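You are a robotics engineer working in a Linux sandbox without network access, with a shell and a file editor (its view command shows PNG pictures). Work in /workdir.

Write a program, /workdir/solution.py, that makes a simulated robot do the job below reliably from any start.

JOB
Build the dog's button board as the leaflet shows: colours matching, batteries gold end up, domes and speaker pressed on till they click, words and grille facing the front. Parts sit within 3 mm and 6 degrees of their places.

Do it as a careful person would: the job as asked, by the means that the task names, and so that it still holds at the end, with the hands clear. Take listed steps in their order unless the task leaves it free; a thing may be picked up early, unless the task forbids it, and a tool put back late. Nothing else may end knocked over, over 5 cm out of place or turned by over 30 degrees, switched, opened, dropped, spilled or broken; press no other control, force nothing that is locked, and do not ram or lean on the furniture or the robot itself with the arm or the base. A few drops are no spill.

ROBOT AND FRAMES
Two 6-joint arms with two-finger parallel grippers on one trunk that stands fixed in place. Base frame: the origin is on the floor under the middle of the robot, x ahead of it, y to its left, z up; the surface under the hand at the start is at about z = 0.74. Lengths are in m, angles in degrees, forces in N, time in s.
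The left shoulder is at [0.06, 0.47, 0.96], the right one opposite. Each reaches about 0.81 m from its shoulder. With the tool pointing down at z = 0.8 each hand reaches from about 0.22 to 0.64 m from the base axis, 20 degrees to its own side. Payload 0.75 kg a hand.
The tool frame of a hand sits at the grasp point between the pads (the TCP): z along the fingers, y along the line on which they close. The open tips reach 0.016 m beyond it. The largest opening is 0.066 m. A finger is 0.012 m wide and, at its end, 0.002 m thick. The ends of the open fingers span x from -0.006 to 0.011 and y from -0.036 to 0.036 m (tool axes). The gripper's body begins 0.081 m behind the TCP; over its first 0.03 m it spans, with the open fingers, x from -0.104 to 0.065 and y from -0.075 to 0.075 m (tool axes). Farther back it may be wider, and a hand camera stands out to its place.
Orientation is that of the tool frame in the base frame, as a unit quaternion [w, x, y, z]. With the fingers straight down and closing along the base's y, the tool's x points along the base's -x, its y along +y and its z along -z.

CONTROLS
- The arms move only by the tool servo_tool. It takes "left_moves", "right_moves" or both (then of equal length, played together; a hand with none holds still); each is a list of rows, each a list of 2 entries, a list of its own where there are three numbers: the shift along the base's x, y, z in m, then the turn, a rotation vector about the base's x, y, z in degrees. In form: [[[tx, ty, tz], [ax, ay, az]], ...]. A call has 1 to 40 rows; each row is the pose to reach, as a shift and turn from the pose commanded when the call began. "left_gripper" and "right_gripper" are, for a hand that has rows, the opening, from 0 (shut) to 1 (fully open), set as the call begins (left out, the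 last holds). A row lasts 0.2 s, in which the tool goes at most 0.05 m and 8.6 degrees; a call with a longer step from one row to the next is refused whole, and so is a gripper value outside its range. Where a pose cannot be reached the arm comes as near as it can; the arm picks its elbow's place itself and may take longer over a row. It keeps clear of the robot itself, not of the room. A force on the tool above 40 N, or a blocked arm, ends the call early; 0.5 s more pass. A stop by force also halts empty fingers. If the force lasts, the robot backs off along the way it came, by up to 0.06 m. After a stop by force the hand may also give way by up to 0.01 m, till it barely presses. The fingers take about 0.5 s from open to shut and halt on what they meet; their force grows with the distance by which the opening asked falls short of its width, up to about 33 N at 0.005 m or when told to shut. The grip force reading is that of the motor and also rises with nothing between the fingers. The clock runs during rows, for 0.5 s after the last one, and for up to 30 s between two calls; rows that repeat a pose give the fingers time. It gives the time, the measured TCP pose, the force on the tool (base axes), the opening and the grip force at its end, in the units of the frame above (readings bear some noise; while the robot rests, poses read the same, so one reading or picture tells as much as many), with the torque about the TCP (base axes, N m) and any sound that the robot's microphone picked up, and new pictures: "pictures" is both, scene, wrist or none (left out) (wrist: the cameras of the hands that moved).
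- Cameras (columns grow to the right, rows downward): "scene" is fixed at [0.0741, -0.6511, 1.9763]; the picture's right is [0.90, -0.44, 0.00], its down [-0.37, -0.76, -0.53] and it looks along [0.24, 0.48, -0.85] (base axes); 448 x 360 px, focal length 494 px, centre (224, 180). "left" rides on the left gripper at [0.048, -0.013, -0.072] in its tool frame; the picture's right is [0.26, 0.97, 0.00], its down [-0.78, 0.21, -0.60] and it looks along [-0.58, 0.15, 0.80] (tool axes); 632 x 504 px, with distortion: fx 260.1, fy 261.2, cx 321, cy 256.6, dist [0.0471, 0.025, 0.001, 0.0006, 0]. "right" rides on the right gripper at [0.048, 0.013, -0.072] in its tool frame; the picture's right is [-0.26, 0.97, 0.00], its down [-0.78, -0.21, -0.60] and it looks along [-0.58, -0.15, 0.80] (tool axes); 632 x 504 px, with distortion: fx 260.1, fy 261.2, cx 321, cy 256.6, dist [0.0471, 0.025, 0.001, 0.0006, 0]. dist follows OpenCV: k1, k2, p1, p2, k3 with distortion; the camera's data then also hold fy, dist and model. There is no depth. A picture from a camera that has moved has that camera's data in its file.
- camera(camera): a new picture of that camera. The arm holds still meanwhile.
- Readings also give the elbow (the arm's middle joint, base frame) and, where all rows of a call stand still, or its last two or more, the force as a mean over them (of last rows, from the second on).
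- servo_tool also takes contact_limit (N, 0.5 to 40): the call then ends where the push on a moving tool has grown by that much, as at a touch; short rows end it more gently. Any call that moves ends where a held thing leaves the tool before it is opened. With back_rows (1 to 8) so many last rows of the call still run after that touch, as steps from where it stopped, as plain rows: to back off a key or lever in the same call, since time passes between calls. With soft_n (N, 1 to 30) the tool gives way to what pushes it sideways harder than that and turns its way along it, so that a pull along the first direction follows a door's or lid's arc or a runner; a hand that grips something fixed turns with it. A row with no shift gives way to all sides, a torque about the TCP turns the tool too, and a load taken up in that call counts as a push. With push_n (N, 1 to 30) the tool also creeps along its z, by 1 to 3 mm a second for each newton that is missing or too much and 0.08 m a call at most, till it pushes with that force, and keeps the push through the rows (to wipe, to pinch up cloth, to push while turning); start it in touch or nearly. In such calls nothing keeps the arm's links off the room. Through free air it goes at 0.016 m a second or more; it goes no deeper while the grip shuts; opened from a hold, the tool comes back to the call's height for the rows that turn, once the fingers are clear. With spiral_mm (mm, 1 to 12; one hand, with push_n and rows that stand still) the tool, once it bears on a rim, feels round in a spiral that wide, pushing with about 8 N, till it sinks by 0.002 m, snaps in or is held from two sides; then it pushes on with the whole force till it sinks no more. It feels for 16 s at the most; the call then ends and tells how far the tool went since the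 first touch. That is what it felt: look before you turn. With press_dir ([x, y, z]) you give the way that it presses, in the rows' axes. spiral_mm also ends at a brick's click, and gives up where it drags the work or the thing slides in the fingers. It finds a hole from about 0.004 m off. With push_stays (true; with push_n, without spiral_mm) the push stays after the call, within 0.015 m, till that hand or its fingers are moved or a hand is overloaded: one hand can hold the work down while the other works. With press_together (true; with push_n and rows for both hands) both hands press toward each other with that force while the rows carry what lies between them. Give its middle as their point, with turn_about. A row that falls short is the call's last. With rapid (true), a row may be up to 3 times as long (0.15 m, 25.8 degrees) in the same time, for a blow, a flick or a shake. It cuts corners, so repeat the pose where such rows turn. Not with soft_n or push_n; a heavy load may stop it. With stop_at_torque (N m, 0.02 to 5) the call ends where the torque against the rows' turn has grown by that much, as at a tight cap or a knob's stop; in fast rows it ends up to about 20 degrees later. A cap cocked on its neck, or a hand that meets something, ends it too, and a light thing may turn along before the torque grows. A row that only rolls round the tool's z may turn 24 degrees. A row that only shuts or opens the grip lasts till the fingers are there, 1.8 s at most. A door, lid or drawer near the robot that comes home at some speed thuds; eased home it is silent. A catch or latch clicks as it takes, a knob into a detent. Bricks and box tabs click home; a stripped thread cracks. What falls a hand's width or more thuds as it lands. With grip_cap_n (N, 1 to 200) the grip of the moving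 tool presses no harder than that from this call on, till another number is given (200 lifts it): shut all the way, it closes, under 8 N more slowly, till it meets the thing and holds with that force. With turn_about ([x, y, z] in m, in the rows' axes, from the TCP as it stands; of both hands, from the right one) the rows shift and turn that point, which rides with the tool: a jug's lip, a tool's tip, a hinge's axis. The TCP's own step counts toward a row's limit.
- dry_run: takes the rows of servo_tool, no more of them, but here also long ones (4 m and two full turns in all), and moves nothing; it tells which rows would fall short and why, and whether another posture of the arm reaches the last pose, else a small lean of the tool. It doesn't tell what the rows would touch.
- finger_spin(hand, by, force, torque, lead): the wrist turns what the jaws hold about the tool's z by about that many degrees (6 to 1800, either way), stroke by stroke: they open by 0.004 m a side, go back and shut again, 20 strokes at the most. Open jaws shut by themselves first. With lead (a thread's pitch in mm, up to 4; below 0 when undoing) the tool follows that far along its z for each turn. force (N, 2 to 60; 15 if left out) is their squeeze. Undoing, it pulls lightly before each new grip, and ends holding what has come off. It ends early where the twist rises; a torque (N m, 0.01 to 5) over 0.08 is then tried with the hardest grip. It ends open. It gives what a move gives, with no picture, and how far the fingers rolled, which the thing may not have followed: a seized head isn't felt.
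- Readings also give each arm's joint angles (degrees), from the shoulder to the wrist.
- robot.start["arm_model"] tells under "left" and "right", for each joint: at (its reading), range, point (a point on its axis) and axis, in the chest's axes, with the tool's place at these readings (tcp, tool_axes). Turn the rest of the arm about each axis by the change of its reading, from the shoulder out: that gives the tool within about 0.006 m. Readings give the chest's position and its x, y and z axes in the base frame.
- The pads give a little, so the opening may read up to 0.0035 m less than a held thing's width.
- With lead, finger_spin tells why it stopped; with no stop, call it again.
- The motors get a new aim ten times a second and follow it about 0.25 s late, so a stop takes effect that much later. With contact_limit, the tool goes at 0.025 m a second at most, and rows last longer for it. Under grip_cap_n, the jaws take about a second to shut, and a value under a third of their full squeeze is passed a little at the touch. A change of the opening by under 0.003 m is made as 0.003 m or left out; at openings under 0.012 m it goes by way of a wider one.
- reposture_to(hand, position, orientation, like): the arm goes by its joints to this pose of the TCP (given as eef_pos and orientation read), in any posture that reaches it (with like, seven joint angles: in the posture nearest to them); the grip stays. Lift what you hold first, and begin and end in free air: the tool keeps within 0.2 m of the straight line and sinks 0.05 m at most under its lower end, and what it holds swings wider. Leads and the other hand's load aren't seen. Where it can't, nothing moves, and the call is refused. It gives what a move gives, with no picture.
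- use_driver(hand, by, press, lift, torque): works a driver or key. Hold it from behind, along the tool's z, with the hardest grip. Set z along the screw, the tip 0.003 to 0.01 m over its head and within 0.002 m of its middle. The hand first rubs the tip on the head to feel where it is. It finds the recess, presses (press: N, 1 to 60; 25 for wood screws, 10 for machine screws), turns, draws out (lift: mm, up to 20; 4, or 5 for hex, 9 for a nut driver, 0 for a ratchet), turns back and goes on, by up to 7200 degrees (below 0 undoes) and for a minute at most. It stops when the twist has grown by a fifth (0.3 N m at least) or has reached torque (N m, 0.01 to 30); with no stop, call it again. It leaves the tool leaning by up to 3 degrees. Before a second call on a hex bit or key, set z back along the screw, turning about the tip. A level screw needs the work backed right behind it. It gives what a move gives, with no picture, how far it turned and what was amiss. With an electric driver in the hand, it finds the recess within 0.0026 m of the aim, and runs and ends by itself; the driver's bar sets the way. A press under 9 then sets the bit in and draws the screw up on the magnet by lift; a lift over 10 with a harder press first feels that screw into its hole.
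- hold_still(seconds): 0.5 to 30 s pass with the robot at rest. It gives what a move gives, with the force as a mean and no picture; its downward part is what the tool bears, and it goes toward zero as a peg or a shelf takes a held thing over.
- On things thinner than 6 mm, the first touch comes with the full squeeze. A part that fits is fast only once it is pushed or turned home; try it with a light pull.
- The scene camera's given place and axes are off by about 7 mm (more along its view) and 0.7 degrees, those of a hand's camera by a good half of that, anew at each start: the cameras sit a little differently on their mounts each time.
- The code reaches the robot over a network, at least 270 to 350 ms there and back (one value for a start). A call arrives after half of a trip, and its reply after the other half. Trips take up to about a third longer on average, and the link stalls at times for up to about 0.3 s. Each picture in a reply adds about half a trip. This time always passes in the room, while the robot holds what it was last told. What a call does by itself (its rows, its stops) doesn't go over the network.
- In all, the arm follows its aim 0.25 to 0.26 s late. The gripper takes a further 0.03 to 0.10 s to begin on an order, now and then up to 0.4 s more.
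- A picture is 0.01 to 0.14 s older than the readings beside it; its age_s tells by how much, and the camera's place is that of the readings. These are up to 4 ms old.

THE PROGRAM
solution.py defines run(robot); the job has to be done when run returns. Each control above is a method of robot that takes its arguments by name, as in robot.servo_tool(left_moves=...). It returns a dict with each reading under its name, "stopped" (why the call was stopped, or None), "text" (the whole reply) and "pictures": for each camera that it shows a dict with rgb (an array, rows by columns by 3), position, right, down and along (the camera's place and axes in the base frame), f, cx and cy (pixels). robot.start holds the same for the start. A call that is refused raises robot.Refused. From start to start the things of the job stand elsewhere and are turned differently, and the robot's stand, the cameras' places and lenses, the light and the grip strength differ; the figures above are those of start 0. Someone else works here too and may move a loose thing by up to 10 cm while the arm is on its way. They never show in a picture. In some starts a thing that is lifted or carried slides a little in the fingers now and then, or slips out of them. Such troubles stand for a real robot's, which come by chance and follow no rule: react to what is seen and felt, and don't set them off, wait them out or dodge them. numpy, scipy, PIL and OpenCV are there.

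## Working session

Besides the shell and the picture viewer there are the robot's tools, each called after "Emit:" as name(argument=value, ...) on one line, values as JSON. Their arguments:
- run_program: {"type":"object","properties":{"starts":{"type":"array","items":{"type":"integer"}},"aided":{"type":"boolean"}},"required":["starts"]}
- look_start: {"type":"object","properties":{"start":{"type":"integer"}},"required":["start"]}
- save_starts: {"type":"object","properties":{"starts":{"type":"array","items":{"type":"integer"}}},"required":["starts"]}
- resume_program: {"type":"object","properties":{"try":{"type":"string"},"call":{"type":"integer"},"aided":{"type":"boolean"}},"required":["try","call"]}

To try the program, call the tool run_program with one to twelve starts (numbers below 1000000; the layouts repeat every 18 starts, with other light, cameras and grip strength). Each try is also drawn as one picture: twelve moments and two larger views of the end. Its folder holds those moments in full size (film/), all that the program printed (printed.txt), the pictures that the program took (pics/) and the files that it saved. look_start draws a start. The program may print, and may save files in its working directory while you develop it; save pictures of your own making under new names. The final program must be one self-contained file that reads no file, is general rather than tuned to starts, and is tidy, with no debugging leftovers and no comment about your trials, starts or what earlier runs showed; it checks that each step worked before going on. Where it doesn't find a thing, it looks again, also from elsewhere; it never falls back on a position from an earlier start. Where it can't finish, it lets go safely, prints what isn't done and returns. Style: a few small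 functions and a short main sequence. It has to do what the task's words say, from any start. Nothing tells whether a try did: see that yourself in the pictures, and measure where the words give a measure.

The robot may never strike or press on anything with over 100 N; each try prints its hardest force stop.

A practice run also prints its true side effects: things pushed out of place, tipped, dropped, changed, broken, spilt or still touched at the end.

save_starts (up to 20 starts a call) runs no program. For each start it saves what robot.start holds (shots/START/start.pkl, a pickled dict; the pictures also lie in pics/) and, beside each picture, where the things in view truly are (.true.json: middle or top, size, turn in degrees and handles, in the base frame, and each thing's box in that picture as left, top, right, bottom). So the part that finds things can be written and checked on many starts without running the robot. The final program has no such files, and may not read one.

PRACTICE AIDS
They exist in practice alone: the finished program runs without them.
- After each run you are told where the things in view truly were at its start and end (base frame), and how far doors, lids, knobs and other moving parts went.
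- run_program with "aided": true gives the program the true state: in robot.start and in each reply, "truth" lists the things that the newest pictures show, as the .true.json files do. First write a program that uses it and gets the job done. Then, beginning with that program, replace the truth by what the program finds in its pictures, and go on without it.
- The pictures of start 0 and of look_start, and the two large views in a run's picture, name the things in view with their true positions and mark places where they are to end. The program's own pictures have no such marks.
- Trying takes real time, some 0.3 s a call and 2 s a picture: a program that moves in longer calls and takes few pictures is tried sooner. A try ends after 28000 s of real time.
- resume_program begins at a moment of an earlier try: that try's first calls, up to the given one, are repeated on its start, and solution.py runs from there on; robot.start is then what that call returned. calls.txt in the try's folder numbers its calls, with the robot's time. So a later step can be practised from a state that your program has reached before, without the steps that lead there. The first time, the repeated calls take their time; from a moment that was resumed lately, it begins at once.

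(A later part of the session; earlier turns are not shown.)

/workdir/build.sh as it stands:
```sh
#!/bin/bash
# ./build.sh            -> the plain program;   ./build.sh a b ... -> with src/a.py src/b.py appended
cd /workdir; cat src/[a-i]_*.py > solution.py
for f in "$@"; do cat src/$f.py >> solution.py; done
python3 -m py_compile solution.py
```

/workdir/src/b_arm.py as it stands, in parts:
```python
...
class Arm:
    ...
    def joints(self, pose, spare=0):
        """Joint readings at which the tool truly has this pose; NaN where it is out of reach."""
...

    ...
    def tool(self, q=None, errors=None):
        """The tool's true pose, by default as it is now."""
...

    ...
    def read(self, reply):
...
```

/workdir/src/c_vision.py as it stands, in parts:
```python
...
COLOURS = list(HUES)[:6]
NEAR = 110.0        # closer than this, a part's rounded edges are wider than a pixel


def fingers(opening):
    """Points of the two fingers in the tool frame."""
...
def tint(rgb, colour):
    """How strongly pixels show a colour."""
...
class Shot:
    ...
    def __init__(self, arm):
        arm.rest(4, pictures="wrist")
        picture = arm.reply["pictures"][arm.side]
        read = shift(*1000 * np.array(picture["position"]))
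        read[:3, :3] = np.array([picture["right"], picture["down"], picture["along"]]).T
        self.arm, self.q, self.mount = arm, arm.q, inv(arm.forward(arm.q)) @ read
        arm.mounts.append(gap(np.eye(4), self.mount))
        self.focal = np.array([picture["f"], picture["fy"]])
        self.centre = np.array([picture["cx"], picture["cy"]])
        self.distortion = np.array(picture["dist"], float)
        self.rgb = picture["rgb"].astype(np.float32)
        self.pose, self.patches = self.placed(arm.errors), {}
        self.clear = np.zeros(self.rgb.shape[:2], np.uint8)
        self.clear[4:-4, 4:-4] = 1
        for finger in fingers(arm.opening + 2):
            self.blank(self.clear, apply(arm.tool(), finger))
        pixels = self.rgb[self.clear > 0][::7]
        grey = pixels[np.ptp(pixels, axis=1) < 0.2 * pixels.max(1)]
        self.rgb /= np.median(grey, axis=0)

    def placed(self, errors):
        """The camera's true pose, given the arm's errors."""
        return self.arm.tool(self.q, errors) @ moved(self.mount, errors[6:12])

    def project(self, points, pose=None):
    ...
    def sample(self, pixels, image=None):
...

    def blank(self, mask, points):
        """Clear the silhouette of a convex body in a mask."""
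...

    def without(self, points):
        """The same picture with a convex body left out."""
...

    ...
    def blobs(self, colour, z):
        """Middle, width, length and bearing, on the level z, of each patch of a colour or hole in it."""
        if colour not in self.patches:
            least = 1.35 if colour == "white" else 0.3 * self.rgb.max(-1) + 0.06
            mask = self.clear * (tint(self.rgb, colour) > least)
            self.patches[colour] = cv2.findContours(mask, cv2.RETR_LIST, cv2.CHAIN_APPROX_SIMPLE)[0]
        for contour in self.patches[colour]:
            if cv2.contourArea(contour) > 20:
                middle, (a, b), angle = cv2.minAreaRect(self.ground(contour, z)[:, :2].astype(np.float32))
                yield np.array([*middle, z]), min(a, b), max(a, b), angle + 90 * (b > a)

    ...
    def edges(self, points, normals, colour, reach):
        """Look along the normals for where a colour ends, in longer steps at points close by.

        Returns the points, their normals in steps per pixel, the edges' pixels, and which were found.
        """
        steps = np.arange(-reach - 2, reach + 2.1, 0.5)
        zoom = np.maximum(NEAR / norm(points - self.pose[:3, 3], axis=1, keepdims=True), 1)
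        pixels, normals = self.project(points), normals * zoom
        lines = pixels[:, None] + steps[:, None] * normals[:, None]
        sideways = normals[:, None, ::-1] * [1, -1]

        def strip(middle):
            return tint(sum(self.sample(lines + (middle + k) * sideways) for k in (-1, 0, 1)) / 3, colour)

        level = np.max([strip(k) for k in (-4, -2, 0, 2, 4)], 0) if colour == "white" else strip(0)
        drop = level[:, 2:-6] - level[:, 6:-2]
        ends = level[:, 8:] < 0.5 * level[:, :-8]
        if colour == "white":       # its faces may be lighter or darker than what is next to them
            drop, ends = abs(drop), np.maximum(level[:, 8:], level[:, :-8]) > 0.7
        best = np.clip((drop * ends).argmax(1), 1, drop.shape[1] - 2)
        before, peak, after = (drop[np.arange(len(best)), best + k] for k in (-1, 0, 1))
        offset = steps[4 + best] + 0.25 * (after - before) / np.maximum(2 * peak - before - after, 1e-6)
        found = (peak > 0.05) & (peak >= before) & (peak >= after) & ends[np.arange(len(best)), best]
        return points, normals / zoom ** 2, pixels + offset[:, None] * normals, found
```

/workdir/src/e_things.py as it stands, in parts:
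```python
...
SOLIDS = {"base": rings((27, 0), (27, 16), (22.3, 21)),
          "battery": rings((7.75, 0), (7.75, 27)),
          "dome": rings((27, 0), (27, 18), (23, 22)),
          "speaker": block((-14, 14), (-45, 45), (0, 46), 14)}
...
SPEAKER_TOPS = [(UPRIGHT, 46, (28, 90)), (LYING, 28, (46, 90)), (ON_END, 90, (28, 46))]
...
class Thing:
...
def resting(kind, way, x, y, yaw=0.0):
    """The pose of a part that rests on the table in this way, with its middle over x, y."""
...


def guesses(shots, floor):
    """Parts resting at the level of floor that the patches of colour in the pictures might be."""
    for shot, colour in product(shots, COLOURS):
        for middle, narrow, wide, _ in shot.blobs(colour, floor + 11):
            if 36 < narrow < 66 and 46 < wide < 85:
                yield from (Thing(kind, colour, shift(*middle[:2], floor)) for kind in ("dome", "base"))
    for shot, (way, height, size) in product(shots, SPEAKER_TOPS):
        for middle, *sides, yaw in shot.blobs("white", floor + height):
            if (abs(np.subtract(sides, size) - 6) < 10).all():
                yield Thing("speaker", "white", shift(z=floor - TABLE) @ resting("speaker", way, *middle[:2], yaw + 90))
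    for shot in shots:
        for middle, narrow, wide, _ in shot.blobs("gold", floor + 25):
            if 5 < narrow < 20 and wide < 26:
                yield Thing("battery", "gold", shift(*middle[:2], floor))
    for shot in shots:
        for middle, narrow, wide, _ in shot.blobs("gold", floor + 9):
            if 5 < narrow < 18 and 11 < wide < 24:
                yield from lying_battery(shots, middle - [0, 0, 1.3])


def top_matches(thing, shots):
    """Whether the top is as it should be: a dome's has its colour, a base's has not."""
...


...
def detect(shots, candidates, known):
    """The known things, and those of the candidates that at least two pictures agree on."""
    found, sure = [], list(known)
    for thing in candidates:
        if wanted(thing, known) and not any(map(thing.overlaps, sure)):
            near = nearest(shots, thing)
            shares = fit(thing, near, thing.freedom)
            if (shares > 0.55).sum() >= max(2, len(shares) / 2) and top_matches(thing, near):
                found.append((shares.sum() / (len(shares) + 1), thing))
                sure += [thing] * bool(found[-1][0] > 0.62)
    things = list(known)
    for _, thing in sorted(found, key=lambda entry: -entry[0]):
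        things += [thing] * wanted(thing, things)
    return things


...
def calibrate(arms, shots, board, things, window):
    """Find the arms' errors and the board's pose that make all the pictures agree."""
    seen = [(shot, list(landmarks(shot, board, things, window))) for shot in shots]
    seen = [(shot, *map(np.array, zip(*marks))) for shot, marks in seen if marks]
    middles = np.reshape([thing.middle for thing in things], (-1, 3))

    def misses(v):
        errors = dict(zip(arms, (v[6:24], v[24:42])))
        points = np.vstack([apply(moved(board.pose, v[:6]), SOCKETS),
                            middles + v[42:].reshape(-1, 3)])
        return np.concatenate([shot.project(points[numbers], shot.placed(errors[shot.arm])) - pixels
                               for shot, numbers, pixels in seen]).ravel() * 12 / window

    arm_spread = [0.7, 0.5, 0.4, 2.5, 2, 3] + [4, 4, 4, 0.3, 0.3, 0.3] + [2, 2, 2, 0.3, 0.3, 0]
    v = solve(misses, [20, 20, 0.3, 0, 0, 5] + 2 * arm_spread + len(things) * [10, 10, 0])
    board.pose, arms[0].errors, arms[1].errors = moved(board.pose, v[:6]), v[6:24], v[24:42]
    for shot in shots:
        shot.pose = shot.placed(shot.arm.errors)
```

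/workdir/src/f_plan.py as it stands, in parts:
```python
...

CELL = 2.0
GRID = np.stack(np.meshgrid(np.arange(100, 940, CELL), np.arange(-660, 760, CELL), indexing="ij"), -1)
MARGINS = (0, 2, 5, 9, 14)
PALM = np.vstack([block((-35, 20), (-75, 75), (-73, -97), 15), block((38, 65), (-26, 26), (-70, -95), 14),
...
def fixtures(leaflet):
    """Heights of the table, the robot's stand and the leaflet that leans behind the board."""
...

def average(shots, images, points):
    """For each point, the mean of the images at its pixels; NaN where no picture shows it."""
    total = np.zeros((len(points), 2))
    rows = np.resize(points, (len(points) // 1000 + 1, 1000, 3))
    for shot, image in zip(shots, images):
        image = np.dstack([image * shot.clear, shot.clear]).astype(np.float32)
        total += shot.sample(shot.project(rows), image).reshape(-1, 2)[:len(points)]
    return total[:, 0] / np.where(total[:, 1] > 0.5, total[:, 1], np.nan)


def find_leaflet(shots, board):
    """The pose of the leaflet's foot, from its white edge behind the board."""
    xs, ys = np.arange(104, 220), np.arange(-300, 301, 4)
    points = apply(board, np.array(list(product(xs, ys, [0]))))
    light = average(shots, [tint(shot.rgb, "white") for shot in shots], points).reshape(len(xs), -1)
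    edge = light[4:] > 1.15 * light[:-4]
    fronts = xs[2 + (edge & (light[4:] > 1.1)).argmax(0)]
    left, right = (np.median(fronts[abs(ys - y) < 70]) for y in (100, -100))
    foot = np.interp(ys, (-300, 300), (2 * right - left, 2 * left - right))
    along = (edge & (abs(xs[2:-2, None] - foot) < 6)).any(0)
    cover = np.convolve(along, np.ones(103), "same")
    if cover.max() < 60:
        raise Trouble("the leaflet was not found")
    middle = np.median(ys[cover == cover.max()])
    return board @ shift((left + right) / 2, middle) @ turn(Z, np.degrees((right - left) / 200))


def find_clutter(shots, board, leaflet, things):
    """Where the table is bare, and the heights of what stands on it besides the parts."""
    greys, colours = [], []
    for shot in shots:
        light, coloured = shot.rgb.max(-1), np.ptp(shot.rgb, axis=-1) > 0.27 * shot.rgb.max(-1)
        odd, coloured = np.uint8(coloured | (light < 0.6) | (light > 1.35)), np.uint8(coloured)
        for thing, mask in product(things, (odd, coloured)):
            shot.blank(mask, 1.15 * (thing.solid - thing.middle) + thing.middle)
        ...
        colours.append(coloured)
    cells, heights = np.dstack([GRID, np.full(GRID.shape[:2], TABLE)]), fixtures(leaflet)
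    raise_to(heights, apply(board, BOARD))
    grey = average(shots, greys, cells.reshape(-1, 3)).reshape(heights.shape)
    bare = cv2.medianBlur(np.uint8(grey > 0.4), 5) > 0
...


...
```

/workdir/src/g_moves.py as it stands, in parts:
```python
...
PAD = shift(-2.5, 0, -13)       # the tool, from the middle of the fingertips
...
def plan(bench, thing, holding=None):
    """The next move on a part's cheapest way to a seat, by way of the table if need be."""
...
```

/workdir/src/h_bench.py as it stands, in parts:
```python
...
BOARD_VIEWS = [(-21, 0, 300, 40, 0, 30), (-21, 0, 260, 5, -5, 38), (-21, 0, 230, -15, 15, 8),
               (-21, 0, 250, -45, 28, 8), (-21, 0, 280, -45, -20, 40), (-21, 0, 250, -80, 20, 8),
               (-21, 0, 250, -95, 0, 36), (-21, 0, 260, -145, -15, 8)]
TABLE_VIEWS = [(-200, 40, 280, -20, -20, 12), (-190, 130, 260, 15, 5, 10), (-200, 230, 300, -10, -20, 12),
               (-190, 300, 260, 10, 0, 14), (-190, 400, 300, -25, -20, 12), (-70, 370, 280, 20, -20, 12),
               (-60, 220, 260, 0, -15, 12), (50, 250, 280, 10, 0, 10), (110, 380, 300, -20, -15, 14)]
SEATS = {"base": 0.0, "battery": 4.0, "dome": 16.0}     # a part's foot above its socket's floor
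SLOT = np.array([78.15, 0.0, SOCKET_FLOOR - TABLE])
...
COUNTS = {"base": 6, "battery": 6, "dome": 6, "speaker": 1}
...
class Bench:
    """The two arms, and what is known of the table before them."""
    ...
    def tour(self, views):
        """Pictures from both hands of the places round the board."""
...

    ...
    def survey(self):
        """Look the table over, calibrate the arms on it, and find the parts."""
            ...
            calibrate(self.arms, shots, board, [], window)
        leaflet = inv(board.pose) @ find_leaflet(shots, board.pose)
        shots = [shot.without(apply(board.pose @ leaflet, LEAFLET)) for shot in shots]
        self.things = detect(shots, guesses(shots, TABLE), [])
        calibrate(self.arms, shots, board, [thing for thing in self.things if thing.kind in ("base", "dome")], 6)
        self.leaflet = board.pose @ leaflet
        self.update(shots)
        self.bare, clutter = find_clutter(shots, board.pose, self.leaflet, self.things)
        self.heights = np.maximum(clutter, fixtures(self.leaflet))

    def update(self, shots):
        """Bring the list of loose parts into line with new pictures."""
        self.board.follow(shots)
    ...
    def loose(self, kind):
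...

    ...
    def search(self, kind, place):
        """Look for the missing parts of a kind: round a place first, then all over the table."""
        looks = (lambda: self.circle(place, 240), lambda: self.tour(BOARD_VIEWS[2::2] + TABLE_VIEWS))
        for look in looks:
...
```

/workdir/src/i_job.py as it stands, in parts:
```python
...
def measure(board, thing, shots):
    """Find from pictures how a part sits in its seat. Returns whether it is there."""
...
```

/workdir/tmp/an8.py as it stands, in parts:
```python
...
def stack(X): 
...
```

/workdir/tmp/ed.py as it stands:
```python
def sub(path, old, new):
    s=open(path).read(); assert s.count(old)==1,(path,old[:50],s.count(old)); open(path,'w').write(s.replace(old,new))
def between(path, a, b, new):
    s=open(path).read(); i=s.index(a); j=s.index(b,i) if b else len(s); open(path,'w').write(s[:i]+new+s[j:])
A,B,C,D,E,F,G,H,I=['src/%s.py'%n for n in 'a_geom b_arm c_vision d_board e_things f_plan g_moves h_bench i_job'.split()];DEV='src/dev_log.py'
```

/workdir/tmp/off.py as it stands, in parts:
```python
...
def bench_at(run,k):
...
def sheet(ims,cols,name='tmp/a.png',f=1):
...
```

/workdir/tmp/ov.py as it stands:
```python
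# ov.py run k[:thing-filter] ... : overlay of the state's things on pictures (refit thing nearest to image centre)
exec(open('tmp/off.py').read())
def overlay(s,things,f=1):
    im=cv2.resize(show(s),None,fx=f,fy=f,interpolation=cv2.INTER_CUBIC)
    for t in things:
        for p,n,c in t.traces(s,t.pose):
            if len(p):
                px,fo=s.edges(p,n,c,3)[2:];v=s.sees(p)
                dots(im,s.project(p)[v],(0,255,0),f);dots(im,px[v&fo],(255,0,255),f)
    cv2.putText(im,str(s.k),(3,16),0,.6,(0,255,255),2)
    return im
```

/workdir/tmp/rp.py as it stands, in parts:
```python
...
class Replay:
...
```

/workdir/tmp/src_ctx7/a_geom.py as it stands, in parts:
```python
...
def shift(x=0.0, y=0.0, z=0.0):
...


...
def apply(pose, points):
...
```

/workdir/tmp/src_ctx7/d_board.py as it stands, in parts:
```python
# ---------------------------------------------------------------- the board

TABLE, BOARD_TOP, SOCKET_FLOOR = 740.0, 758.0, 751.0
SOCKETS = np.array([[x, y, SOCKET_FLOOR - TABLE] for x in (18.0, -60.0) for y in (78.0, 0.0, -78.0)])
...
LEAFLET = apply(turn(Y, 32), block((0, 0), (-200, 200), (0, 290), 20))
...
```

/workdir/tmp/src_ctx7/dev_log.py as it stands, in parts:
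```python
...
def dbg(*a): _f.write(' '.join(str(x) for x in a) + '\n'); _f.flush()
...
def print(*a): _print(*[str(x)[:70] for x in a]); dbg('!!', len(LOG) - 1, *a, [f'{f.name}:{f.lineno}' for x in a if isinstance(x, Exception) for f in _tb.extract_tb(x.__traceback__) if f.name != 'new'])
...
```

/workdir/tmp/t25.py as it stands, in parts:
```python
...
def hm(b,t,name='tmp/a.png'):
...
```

```bash
cd /workdir; python3 - <<'E'
exec(open('tmp/ed.py').read())
# masks after calibration
between(C,'        self.pose, self.patches = self.placed(arm.errors), {}','        pixels = self.rgb[','''        self.opening, self.patches = arm.opening, {}
        self.locate()
''')
sub(C,'''    def placed(self, errors):
''','''    def locate(self):
        """Set the camera's pose, and mark the pixels that are clear of the fingers."""
        self.pose = self.placed(self.arm.errors)
        self.clear = np.zeros(self.rgb.shape[:2], np.uint8)
        self.clear[4:-4, 4:-4] = 1
        for finger in fingers(self.opening + 2):
            self.blank(self.clear, apply(self.arm.tool(self.q), finger))

    def placed(self, errors):
''')
sub(E,'''        shot.pose = shot.placed(shot.arm.errors)
''','''        shot.locate()
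''')
sub(C,'''            least = 1.35 if colour == "white" else 0.3 * self.rgb.max(-1) + 0.06
            mask = self.clear * (tint(self.rgb, colour) > least)
''','''            mask = self.clear * (tint(self.rgb, colour) > 0.3 * self.rgb.max(-1) + 0.06)
''')
s=open(F).read();i=s.index('def average(');j=s.index('def find_leaflet');open(F,'w').write(s[:i]+s[j:])
sub(F,'''CELL = 2.0
GRID = np.stack(np.meshgrid(np.arange(100, 940, CELL), np.arange(-660, 760, CELL), indexing="ij"), -1)
''','')
sub(C,'''NEAR = 110.0        # closer than this, a part's rounded edges are wider than a pixel
''','''WHITE = 1.35        # lighter than the table
NEAR = 110.0        # closer than this, a part's rounded edges are wider than a pixel
CELL = 2.0
GRID = np.stack(np.meshgrid(np.arange(100, 940, CELL), np.arange(-660, 760, CELL), indexing="ij"), -1)
''')
sub(C,'''

# ---------------------------------------------------------------- the board''' if 0 else '''        return points, normals / zoom ** 2, pixels + offset[:, None] * normals, found
''','''        return points, normals / zoom ** 2, pixels + offset[:, None] * normals, found


def level_cells(z):
    return np.dstack([GRID, np.full(GRID.shape[:2], z)])


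def average(shots, images, points):
    """For each point, the mean of the images at its pixels; NaN where no picture shows it."""
    count = points.size // 3
    rows, total = np.resize(points, (count // 1000 + 1, 1000, 3)), np.zeros((count, 2))
    for shot, image in zip(shots, images):
        image = np.dstack([image * shot.clear, shot.clear]).astype(np.float32)
        total += shot.sample(shot.project(rows), image).reshape(-1, 2)[:count]
    return (total[:, 0] / np.where(total[:, 1] > 0.5, total[:, 1], np.nan)).reshape(points.shape[:-1])
''')
between(E,'def guesses(shots, floor):','    for shot in shots:\n        for middle, narrow, wide, _ in shot.blobs("gold", floor + 25)','''def speaker_guesses(shots, floor):
    """Speakers that have their top where most of the pictures show a white patch of that size."""
    whites = [tint(shot.rgb, "white") > WHITE for shot in shots]
    for way, height, size in SPEAKER_TOPS:
        white = average(shots, whites, level_cells(floor + height))
        for share in (0.7, 0.45):
            for contour in cv2.findContours(np.uint8(white > share), cv2.RETR_LIST, cv2.CHAIN_APPROX_SIMPLE)[0]:
                middle, (a, b), angle = cv2.minAreaRect(np.float32(GRID[contour[:, 0, 1], contour[:, 0, 0]]))
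                if abs(np.sort([a, b]) - size - 2).max() < 8:
                    pose = resting("speaker", way, *middle, angle + 90 * (a > b))
                    yield Thing("speaker", "white", shift(z=floor - TABLE) @ pose)


def guesses(shots, floor):
    """Parts resting at the level of floor that the patches of colour in the pictures might be."""
    yield from speaker_guesses(shots, floor)
    for shot, colour in product(shots, COLOURS):
        for middle, narrow, wide, _ in shot.blobs(colour, floor + 11):
            if 36 < narrow < 66 and 46 < wide < 85:
                yield from (Thing(kind, colour, shift(*middle[:2], floor)) for kind in ("dome", "base"))
''')
sub(E,'''            if (shares > 0.55).sum() >= max(2, len(shares) / 2) and top_matches(thing, near):
''','''            good = shares > 0.55
            if good.sum() >= 2 and max(good.mean(), shares.mean()) >= 0.5 and top_matches(thing, near):
''')
sub(F,'''    cells, heights = np.dstack([GRID, np.full(GRID.shape[:2], TABLE)]), fixtures(leaflet)
''','''    cells, heights = level_cells(TABLE), fixtures(leaflet)
''')
sub(F,'''average(shots, greys, cells.reshape(-1, 3)).reshape(heights.shape)''','average(shots, greys, cells)')
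sub(F,'(light > 1.35)','(light > WHITE)')
between(H,'        leaflet = inv(board.pose) @ find_leaflet','        self.bare, clutter','''        leaflet = inv(board.pose) @ find_leaflet(shots, board.pose)
        masked = [shot.without(apply(board.pose @ leaflet, LEAFLET)) for shot in shots]
        self.things = detect(masked, guesses(masked, TABLE), [])
        calibrate(self.arms, shots, board, [thing for thing in self.things if thing.kind in ("base", "dome")], 6)
        self.leaflet = board.pose @ leaflet
        shots = [shot.without(apply(self.leaflet, LEAFLET)) for shot in shots]
        self.update(shots)
        if any(map(self.missing, COUNTS)):
            shots += self.tour(SECOND_VIEWS)
            self.update(shots)
''')
sub(H,'''SEATS = {''','''SECOND_VIEWS = [(x, y, 230, 25, -10, 22) for x, y in ((-180, 0), (-170, 140), (-170, 270), (-50, 290), (80, 310))]
SEATS = {''')
sub(H,'self.tour(BOARD_VIEWS[2::2] + TABLE_VIEWS))','self.tour(BOARD_VIEWS[2::2] + TABLE_VIEWS),\n                 lambda: self.tour(SECOND_VIEWS))')
E
grep -n "patches" src/*.py | head -20
cat > tmp/t30.py <<'E'
exec(open('tmp/rp.py').read()); exec(open('tmp/t25.py').read().split("if __name__")[0].split('\n',1)[1])
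ims=[]
for run in sys.argv[2:]:
    r=Replay(run);b=Bench(r);t0=time.process_time()
    try: b.survey()
    except AssertionError as e: print(run,'diverged',e,[sum(t.kind==k for t in b.things) for k in SOLIDS]);continue
    t=b.loose('speaker')[0]
    print(run,r.k,[sum(t.kind==k for t in b.things) for k in SOLIDS],round(time.process_time()-t0),t.middle,t.pose[2,:3],min(plan(b,x).cost for x in b.loose('base')),flush=True)
    ims.append(cv2.resize(hm(b,t),None,fx=.66,fy=.66,interpolation=cv2.INTER_AREA))
sheet(ims,1,sys.argv[1])
E
(python3 tmp/t30.py tmp/b1.png 025_start15 025_start16 025_start4 & python3 tmp/t30.py tmp/b2.png 025_start13 022_start12 024_start4; wait) 2>&1 | tail -20; python3 -c "
import cv2,numpy as np;cv2.imwrite('tmp/a.png',np.hstack([cv2.imread('tmp/b1.png'),cv2.imread('tmp/b2.png')]))"
```

```text
src/c_vision.py:44:        self.opening, self.patches = arm.opening, {}
src/c_vision.py:106:        if colour not in self.patches:
src/c_vision.py:108:            self.patches[colour] = cv2.findContours(mask, cv2.RETR_LIST, cv2.CHAIN_APPROX_SIMPLE)[0]
src/c_vision.py:109:        for contour in self.patches[colour]:
src/e_things.py:157:    """Parts resting at the level of floor that the patches of colour in the pictures might be."""
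src/f_plan.py:69:    patches = cv2.connectedComponents(np.uint8(bare & (GRID[..., X] > edge + 4) & (heights == TABLE)), None, 4)[1]
src/f_plan.py:70:    beside = patches[(norm(from_board, axis=-1) < 250) & (patches > 0)]
src/f_plan.py:71:    return np.isin(patches, beside), clutter
src/h_bench.py:38:        """Rough poses that put at least four sockets under patches of their colours."""
src/h_bench.py:40:            patches = [(socket, middle) for colour, socket in self.sockets.items()
src/h_bench.py:42:            for (a, at), (b, bt) in combinations(patches, 2):
src/h_bench.py:44:                if sum(norm((apply(pose, socket)[0] - middle)[:2]) < 12 for socket, middle in patches) >= 4:
025_start15 74 [6, 6, 6, 1] 61 [ 309.7 -115.8  763. ] [0. 0. 1.] 1.955196470330831
025_start13 74 [6, 6, 6, 1] 62 [ 342.6 -166.9  754. ] [1. 0. 0.] 1.9610669857327099
022_start12 74 [6, 6, 6, 1] 54 [340.  -76.6 763. ] [0. 0. 1.] 1.9700812091660382
025_start16 74 [6, 6, 6, 1] 57 [ 351.5 -178.2  763. ] [0. 0. 1.] 1.9530810286637146
024_start4 74 [6, 6, 6, 1] 65 [ 406.9 -114.3  763. ] [0. 0. 1.] 1.9836670874975584
025_start4 74 [6, 6, 6, 1] 69 [ 406.5 -114.5  763. ] [0. 0. 1.] 1.961951959820189
```

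View /workdir/tmp/a.png

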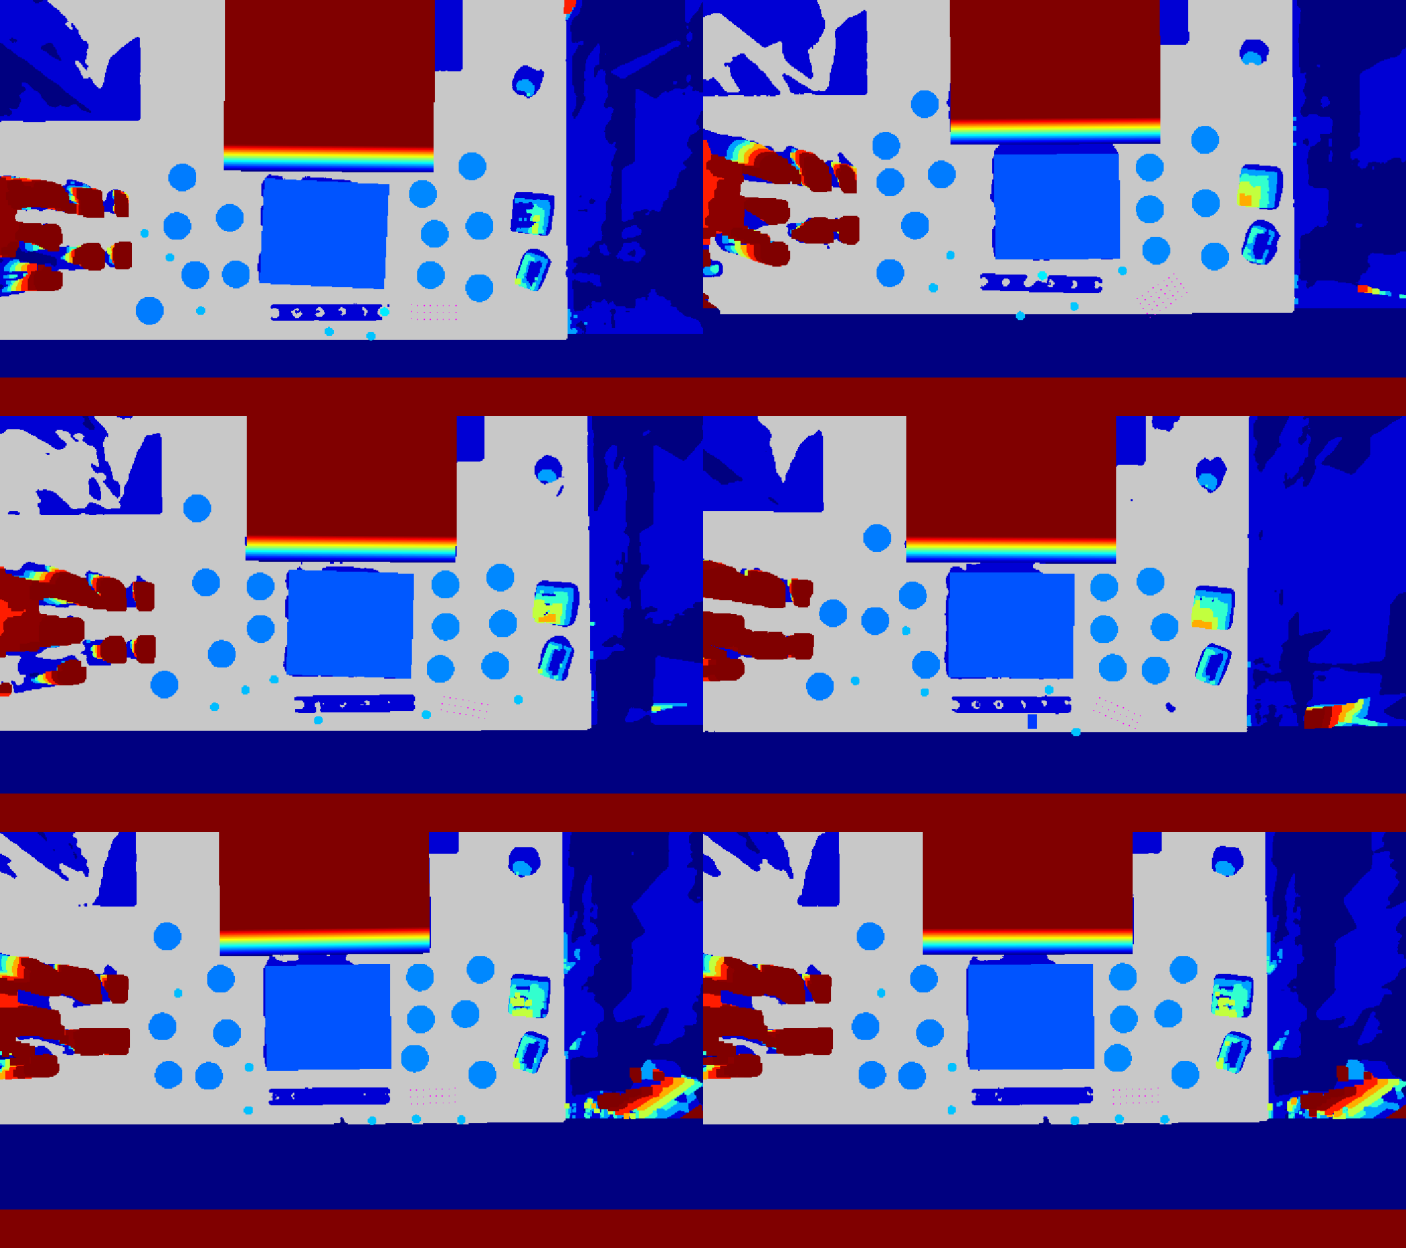

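```bash
cd /workdir; sed -i 's/^        self.opening, self.patches = arm.opening, {}/        self.opening = arm.opening/; s/^        self.pose = self.placed(self.arm.errors)$/        self.pose, self.patches = self.placed(self.arm.errors), {}/' src/c_vision.py; cat > tmp/t26.py <<'E'
exec(open('tmp/off.py').read())
LOG,b=bench_at('025_start16',240);t=[t for t in b.loose('base') if t.colour=='purple'][0]
m=plan(b,t);print(m.cost,m.final,m.arm.side,m.arm.joints(t.pose@m.grip),m.grip[:3,2],(m.grip@inv(PAD))[:3,3])
E
python3 tmp/t26.py
```

```text
13.5896670845154 True left [-7.6 68.  45.9 -7.9 14.3 12.1] [ 0.8 -0.1 -0.6] [-12.8   2.3  15.3]
```

```bash
cd /workdir; ./build.sh dev_log; cat > tmp/sm.sh <<'E'
#!/bin/bash
# summary of odd events in runs
for d in "$@"; do echo "== $d"; grep -h "RIM\|!!\|RECARRY\|REPLAN\|BOARDLOST\|^## .*\(high\|askew\)\|  update\|measure.*\(False\|out\)\|FEEL\|drawn" runs/$d/dbg.txt | sed 's/np.float64//g; s/array//g' | cut -c1-${W:-190}; done
E
chmod +x tmp/sm.sh
```

```text
(no output)
```

Emit:
run_program(starts=[15,16,3,5], aided=true)

```text
start 15: the program ran to its end; ended at 1627 s after 973 calls; force stops 0; side effects: none; picture: runs/026_start15/film.png
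truly, at the start (base frame, m): button board middle [0.468, 0.102, 0.749], turned -93.0 degrees; red button base middle [0.583, 0.388, 0.75], turned -73.0 degrees; short battery middle [0.421, 0.414, 0.753], turned 62.0 degrees; yellow button base middle [0.387, 0.28, 0.75], turned -105.0 degrees; short battery middle [0.47, 0.465, 0.753], turned 67.0 degrees; blue button base middle [0.485, 0.399, 0.75], turned 36.0 degrees; short battery middle [0.314, 0.352, 0.753], turned -99.0 degrees; green button base middle [0.501, 0.292, 0.75], turned -73.0 degrees; short battery middle [0.261, 0.008, 0.753], turned 102.0 degrees; orange button base middle [0.314, 0.455, 0.75], turned 63.0 degrees; short battery middle [0.31, -0.019, 0.757], turned 123.0 degrees; purple button base middle [0.386, 0.363, 0.75], turned -90.0 degrees; short battery middle [0.27, 0.093, 0.753], turned -140.0 degrees; red dome middle [0.358, -0.211, 0.751], turned -90.0 degrees; yellow dome middle [0.604, -0.197, 0.751], turned -136.0 degrees; blue dome middle [0.384, -0.112, 0.751], turned -85.0 degrees
truly, at the end (base frame, m): button board middle [0.467, 0.101, 0.749], turned -93.0 degrees; red button base middle [0.488, 0.178, 0.761], turned -95.0 degrees; yellow button base middle [0.484, 0.099, 0.761], turned -98.0 degrees; blue button base middle [0.48, 0.022, 0.761], turned -13.0 degrees; green button base middle [0.411, 0.183, 0.761], turned -96.0 degrees; orange button base middle [0.406, 0.103, 0.761], turned 30.0 degrees; purple button base middle [0.402, 0.025, 0.761], turned -61.0 degrees; red dome middle [0.488, 0.178, 0.778], turned -92.0 degrees; yellow dome middle [0.484, 0.099, 0.778], turned -92.0 degrees; blue dome middle [0.48, 0.022, 0.778], turned -93.0 degrees;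 green dome middle [0.411, 0.183, 0.778], turned -93.0 degrees; orange dome middle [0.406, 0.103, 0.778], turned -94.0 degrees; purple dome middle [0.402, 0.025, 0.778], turned -93.0 degrees; little speaker middle [0.544, 0.097, 0.774], turned -93.0 degrees; forked post middle [0.425, 0.507, 0.796], turned -92.0 degrees; forked post middle [0.425, 0.567, 0.796], turned -84.0 degrees
the purple base is not where it was
the green dome is not where it was
fitted [6, 6, 6, 1] calls 974

start 16: the program ran to its end; ended at 1507 s after 935 calls; force stops 0; side effects: none; picture: runs/026_start16/film.png
truly, at the start (base frame, m): button board middle [0.52, 0.047, 0.749], turned -92.0 degrees; red button base middle [0.598, 0.227, 0.75], turned -90.0 degrees; short battery middle [0.39, 0.259, 0.753], turned -21.0 degrees; yellow button base middle [0.463, 0.306, 0.75], turned 21.0 degrees; short battery middle [0.356, 0.322, 0.753], turned -174.0 degrees; blue button base middle [0.607, 0.336, 0.75], turned -34.0 degrees; short battery middle [0.327, 0.114, 0.753], turned 142.0 degrees; green button base middle [0.513, 0.227, 0.75], turned -90.0 degrees; short battery middle [0.335, -0.105, 0.753], turned -45.0 degrees; orange button base middle [0.403, 0.422, 0.75], turned -68.0 degrees; short battery middle [0.41, 0.201, 0.753], turned -9.0 degrees; purple button base middle [0.758, 0.353, 0.75], turned 80.0 degrees; short battery middle [0.364, -0.291, 0.753], turned 33.0 degrees; red dome middle [0.432, -0.246, 0.751], turned -68.0 degrees; yellow dome middle [0.611, -0.258, 0.751], turned -113.0 degrees; blue dome middle [0.427, -0.134, 0.751], turned -102.0 degrees
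truly, at the end (base frame, m): button board middle [0.512, 0.053, 0.749], turned -91.0 degrees; red button base middle [0.531, 0.132, 0.761], turned -101.0 degrees; yellow button base middle [0.53, 0.053, 0.761], turned 0.0 degrees; blue button base middle [0.528, -0.025, 0.761], turned -97.0 degrees; green button base middle [0.453, 0.131, 0.761], turned -103.0 degrees; orange button base middle [0.452, 0.054, 0.761], turned -119.0 degrees; purple button base middle [0.451, -0.024, 0.761], turned 30.0 degrees; red dome middle [0.531, 0.132, 0.778], turned -92.0 degrees; yellow dome middle [0.53, 0.053, 0.778], turned -90.0 degrees; blue dome middle [0.528, -0.025, 0.778], turned -92.0 degrees; green dome middle [0.453, 0.131, 0.778], turned -92.0 degrees; orange dome middle [0.452, 0.054, 0.778], turned -91.0 degrees; purple dome middle [0.451, -0.024, 0.778], turned -89.0 degrees; little speaker middle [0.59, 0.052, 0.774], turned -91.0 degrees; forked post middle [0.475, 0.457, 0.796], turned -92.0 degrees; forked post middle [0.475, 0.517, 0.796], turned -84.0 degrees
the white speaker is not where it was
fitted [6, 6, 6, 1] calls 936

start 3: the program ran to its end; ended at 1761 s after 983 calls; force stops 0; side effects: none; picture: runs/026_start3/film.png
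truly, at the start (base frame, m): button board middle [0.405, 0.094, 0.749], turned -89.0 degrees; red button base middle [0.241, 0.332, 0.75], turned -115.0 degrees; short battery middle [0.418, 0.335, 0.753], turned 8.0 degrees; yellow button base middle [0.394, 0.271, 0.75], turned -89.0 degrees; short battery middle [0.258, 0.268, 0.753], turned 64.0 degrees; blue button base middle [0.637, 0.383, 0.75], turned 69.0 degrees; short battery middle [0.216, -0.046, 0.753], turned -36.0 degrees; green button base middle [0.493, 0.437, 0.75], turned 111.0 degrees; short battery middle [0.357, -0.217, 0.753], turned -92.0 degrees; orange button base middle [0.276, 0.485, 0.75], turned -162.0 degrees; short battery middle [0.206, -0.162, 0.753], turned 171.0 degrees; purple button base middle [0.327, 0.378, 0.75], turned -113.0 degrees; short battery middle [0.312, -0.066, 0.753], turned -100.0 degrees; red dome middle [0.297, -0.216, 0.751], turned -80.0 degrees; yellow dome middle [0.551, -0.203, 0.751], turned -96.0 degrees; blue dome middle [0.328, -0.129, 0.751], turned -75.0 degrees
truly, at the end (base frame, m): button board middle [0.404, 0.093, 0.749], turned -89.0 degrees; red button base middle [0.42, 0.172, 0.761], turned -154.0 degrees; yellow button base middle [0.421, 0.092, 0.761], turned -107.0 degrees; blue button base middle [0.422, 0.015, 0.761], turned 59.0 degrees; green button base middle [0.342, 0.17, 0.761], turned 100.0 degrees; orange button base middle [0.343, 0.091, 0.761], turned 169.0 degrees; purple button base middle [0.344, 0.014, 0.761], turned -162.0 degrees; red dome middle [0.42, 0.172, 0.778], turned -88.0 degrees; yellow dome middle [0.421, 0.092, 0.778], turned -88.0 degrees; blue dome middle [0.422, 0.015, 0.778], turned -87.0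 degrees; green dome middle [0.342, 0.17, 0.778], turned -89.0 degrees; orange dome middle [0.343, 0.091, 0.778], turned -88.0 degrees; purple dome middle [0.344, 0.014, 0.778], turned -90.0 degrees; little speaker middle [0.482, 0.094, 0.774], turned -89.0 degrees; forked post middle [0.375, 0.507, 0.796], turned -92.0 degrees; forked post middle [0.375, 0.567, 0.796], turned -84.0 degrees
the fingers missed the purple base
the gold battery is not where it was
the purple dome has moved
fitted [6, 6, 6, 1] calls 984

start 5: the program ran to its end; ended at 1588 s after 949 calls; force stops 0; side effects: none; picture: runs/026_start5/film.png
truly, at the start (base frame, m): button board middle [0.42, 0.14, 0.749], turned -90.0 degrees; red button base middle [0.48, 0.488, 0.75], turned -165.0 degrees; short battery middle [0.419, 0.507, 0.753], turned -150.0 degrees; yellow button base middle [0.32, 0.435, 0.75], turned -89.0 degrees; short battery middle [0.391, 0.334, 0.753], turned 161.0 degrees; blue button base middle [0.638, 0.467, 0.75], turned -46.0 degrees; short battery middle [0.32, 0.298, 0.753], turned 33.0 degrees; green button base middle [0.5, 0.387, 0.75], turned 89.0 degrees; short battery middle [0.232, -0.213, 0.753], turned 116.0 degrees; orange button base middle [0.407, 0.401, 0.75], turned -68.0 degrees; short battery middle [0.339, 0.365, 0.753], turned -90.0 degrees; purple button base middle [0.237, 0.426, 0.75], turned 179.0 degrees; short battery middle [0.285, 0.25, 0.753], turned -63.0 degrees; red dome middle [0.336, -0.133, 0.751], turned -70.0 degrees; yellow dome middle [0.508, -0.164, 0.751], turned -138.0 degrees; blue dome middle [0.305, -0.048, 0.751], turned -87.0 degrees
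truly, at the end (base frame, m): button board middle [0.42, 0.14, 0.749], turned -90.0 degrees; red button base middle [0.437, 0.219, 0.761], turned -105.0 degrees; yellow button base middle [0.437, 0.141, 0.761], turned -128.0 degrees; blue button base middle [0.438, 0.063, 0.761], turned -85.0 degrees; green button base middle [0.359, 0.219, 0.761], turned 49.0 degrees; orange button base middle [0.359, 0.141, 0.761], turned -100.0 degrees; purple button base middle [0.36, 0.061, 0.761], turned 129.0 degrees; red dome middle [0.437, 0.219, 0.778], turned -90.0 degrees; yellow dome middle [0.437, 0.141, 0.778], turned -89.0 degrees; blue dome middle [0.438, 0.063, 0.778], turned -89.0 degrees; green dome middle [0.359, 0.219, 0.778], turned -89.0 degrees; orange dome middle [0.359, 0.141, 0.778], turned -89.0 degrees; purple dome middle [0.36, 0.061, 0.778], turned -89.0 degrees; little speaker middle [0.498, 0.14, 0.774], turned -90.0 degrees; forked post middle [0.375, 0.557, 0.796], turned -92.0 degrees; forked post middle [0.375, 0.617, 0.796], turned -84.0 degrees
the green base is not where it was
fitted [6, 6, 6, 1] calls 950
```

```bash
cd /workdir; tmp/sm.sh 026_start15 026_start16 026_start3 026_start5
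```

```text
== 026_start15
  update 74 34 [6, 6, 6, 1] [] cpu 74
!! 150 the purple base is not where it was ['fit_all:1594', 'advance:1545', 'transfer:1473', 'pick:1335']
  update 161 4 [6, 6, 6, 1] [] cpu 84
## drawn 538 [466.6 103.9 740. ] [0. 0. 0. 0. 0. 0.]
!! 540 the green dome is not where it was ['fit_all:1594', 'advance:1545', 'transfer:1473', 'pick:1335']
  update 551 4 [6, 6, 6, 1] [] cpu 103
    RIM 874 white speaker {} [ 0.3 -3.1  1.8] [-0.5 -0.5 -0.2]
    RIM 889 white speaker {} [-0.1 -2.5  3. ] [-0.5  0.3  0.6]
    RIM 904 white speaker {} [ 0.4 -2.2  2.4] [-0.4 -0.1  0.2]
    measure 926 white speaker True [ 2.7  0.4  0.5  1.1 -5.9  2.3] out 
## 934 white speaker high left (544,129) az-93 t10 J3 47 -> (540,129) az-93 t7 J3 58 FINAL 3.1 lean 9.0 cpu 118
    measure 958 white speaker False [0. 0. 0. 0. 0. 0.] None 
== 026_start16
  update 74 34 [6, 6, 6, 1] [] cpu 84
    measure 511 gold battery False [0. 0. 0. 0. 0. 0.] None true [537.  47. 768.] [-11.0] board [520.  47. 749.] [-92.0]
## drawn 541 [518.   52.2 739.9] [-6.6  7.   0.   0.   0.   1.3]
!! 839 the white speaker is not where it was ['fit_all:1594', 'advance:1545', 'transfer:1473', 'pick:1335']
  update 851 4 [6, 6, 6, 1] [] cpu 120
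    RIM 883 white speaker {} [-1.7 -3.5  3.6] [-0.4  1.1  0.7]
## 905 white speaker high left (588,98) az90 t-39 J3 43 -> (585,98) az90 t-37 J3 55 FINAL 5.2 lean 9.0 cpu 122
== 026_start3
  update 76 34 [6, 6, 5, 1] [] cpu 85
  update 98 44 [6, 6, 5, 1] [] cpu 124
!! 275 the fingers missed the purple base ['fit_all:1594', 'advance:1545', 'transfer:1473', 'pick:1344']
  update 286 4 [6, 6, 5, 1] [] cpu 137
    measure 324 orange base True [-0.9 -0.9  0.1 -2.7  4.   0. ] out true [344.  93. 761.] [168.0] board [404.  94. 749.] [-89.0]
!! 453 the gold battery is not where it was ['fit_all:1594', 'advance:1545', 'transfer:1473', 'pick:1335']
  update 464 4 [6, 6, 6, 1] [] cpu 150
## drawn 580 [401.3  95.9 739.8] [0. 0. 0. 0. 0. 0.]
## 684 green dome askew left (342,171) az-46 t-1 J3 105 -> (342,171) az-49 t0 J3 106 FINAL 2.1 lean 0.0 cpu 162
!! 782 the purple dome has moved ['fit_all:1594', 'advance:1545', 'transfer:1473', 'pick:1337']
  update 831 4 [6, 6, 6, 1] [] cpu 174
    measure 874 green dome True [ 0.3 -0.3  0.3 -3.8  1.1 -1.5] out 
    RIM 915 white speaker {} [ 0.2 -3.   1.5] [-0.2 -0.5  0.6]
    RIM 930 white speaker {} [ 0.1 -3.   1.6] [-0.4 -0.2  0.9]
## 952 white speaker high left (479,123) az-90 t0 J3 64 -> (474,123) az-89 t-3 J3 70 FINAL 2.9 lean 9.0 cpu 178
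== 026_start5
  update 76 34 [6, 6, 6, 0] [] cpu 85
  update 98 44 [6, 6, 6, 1] [] cpu 126
!! 271 the green base is not where it was ['fit_all:1594', 'advance:1545', 'transfer:1473', 'pick:1335']
  update 282 4 [6, 6, 6, 1] [] cpu 140
## drawn 555 [422.  139.9 739.7] [0. 0. 0. 0. 0. 0.]
## 918 white speaker high left (500,137) az-90 t0 J3 60 -> (496,138) az-90 t-3 J3 68 FINAL 2.8 lean 9.0 cpu 167
```

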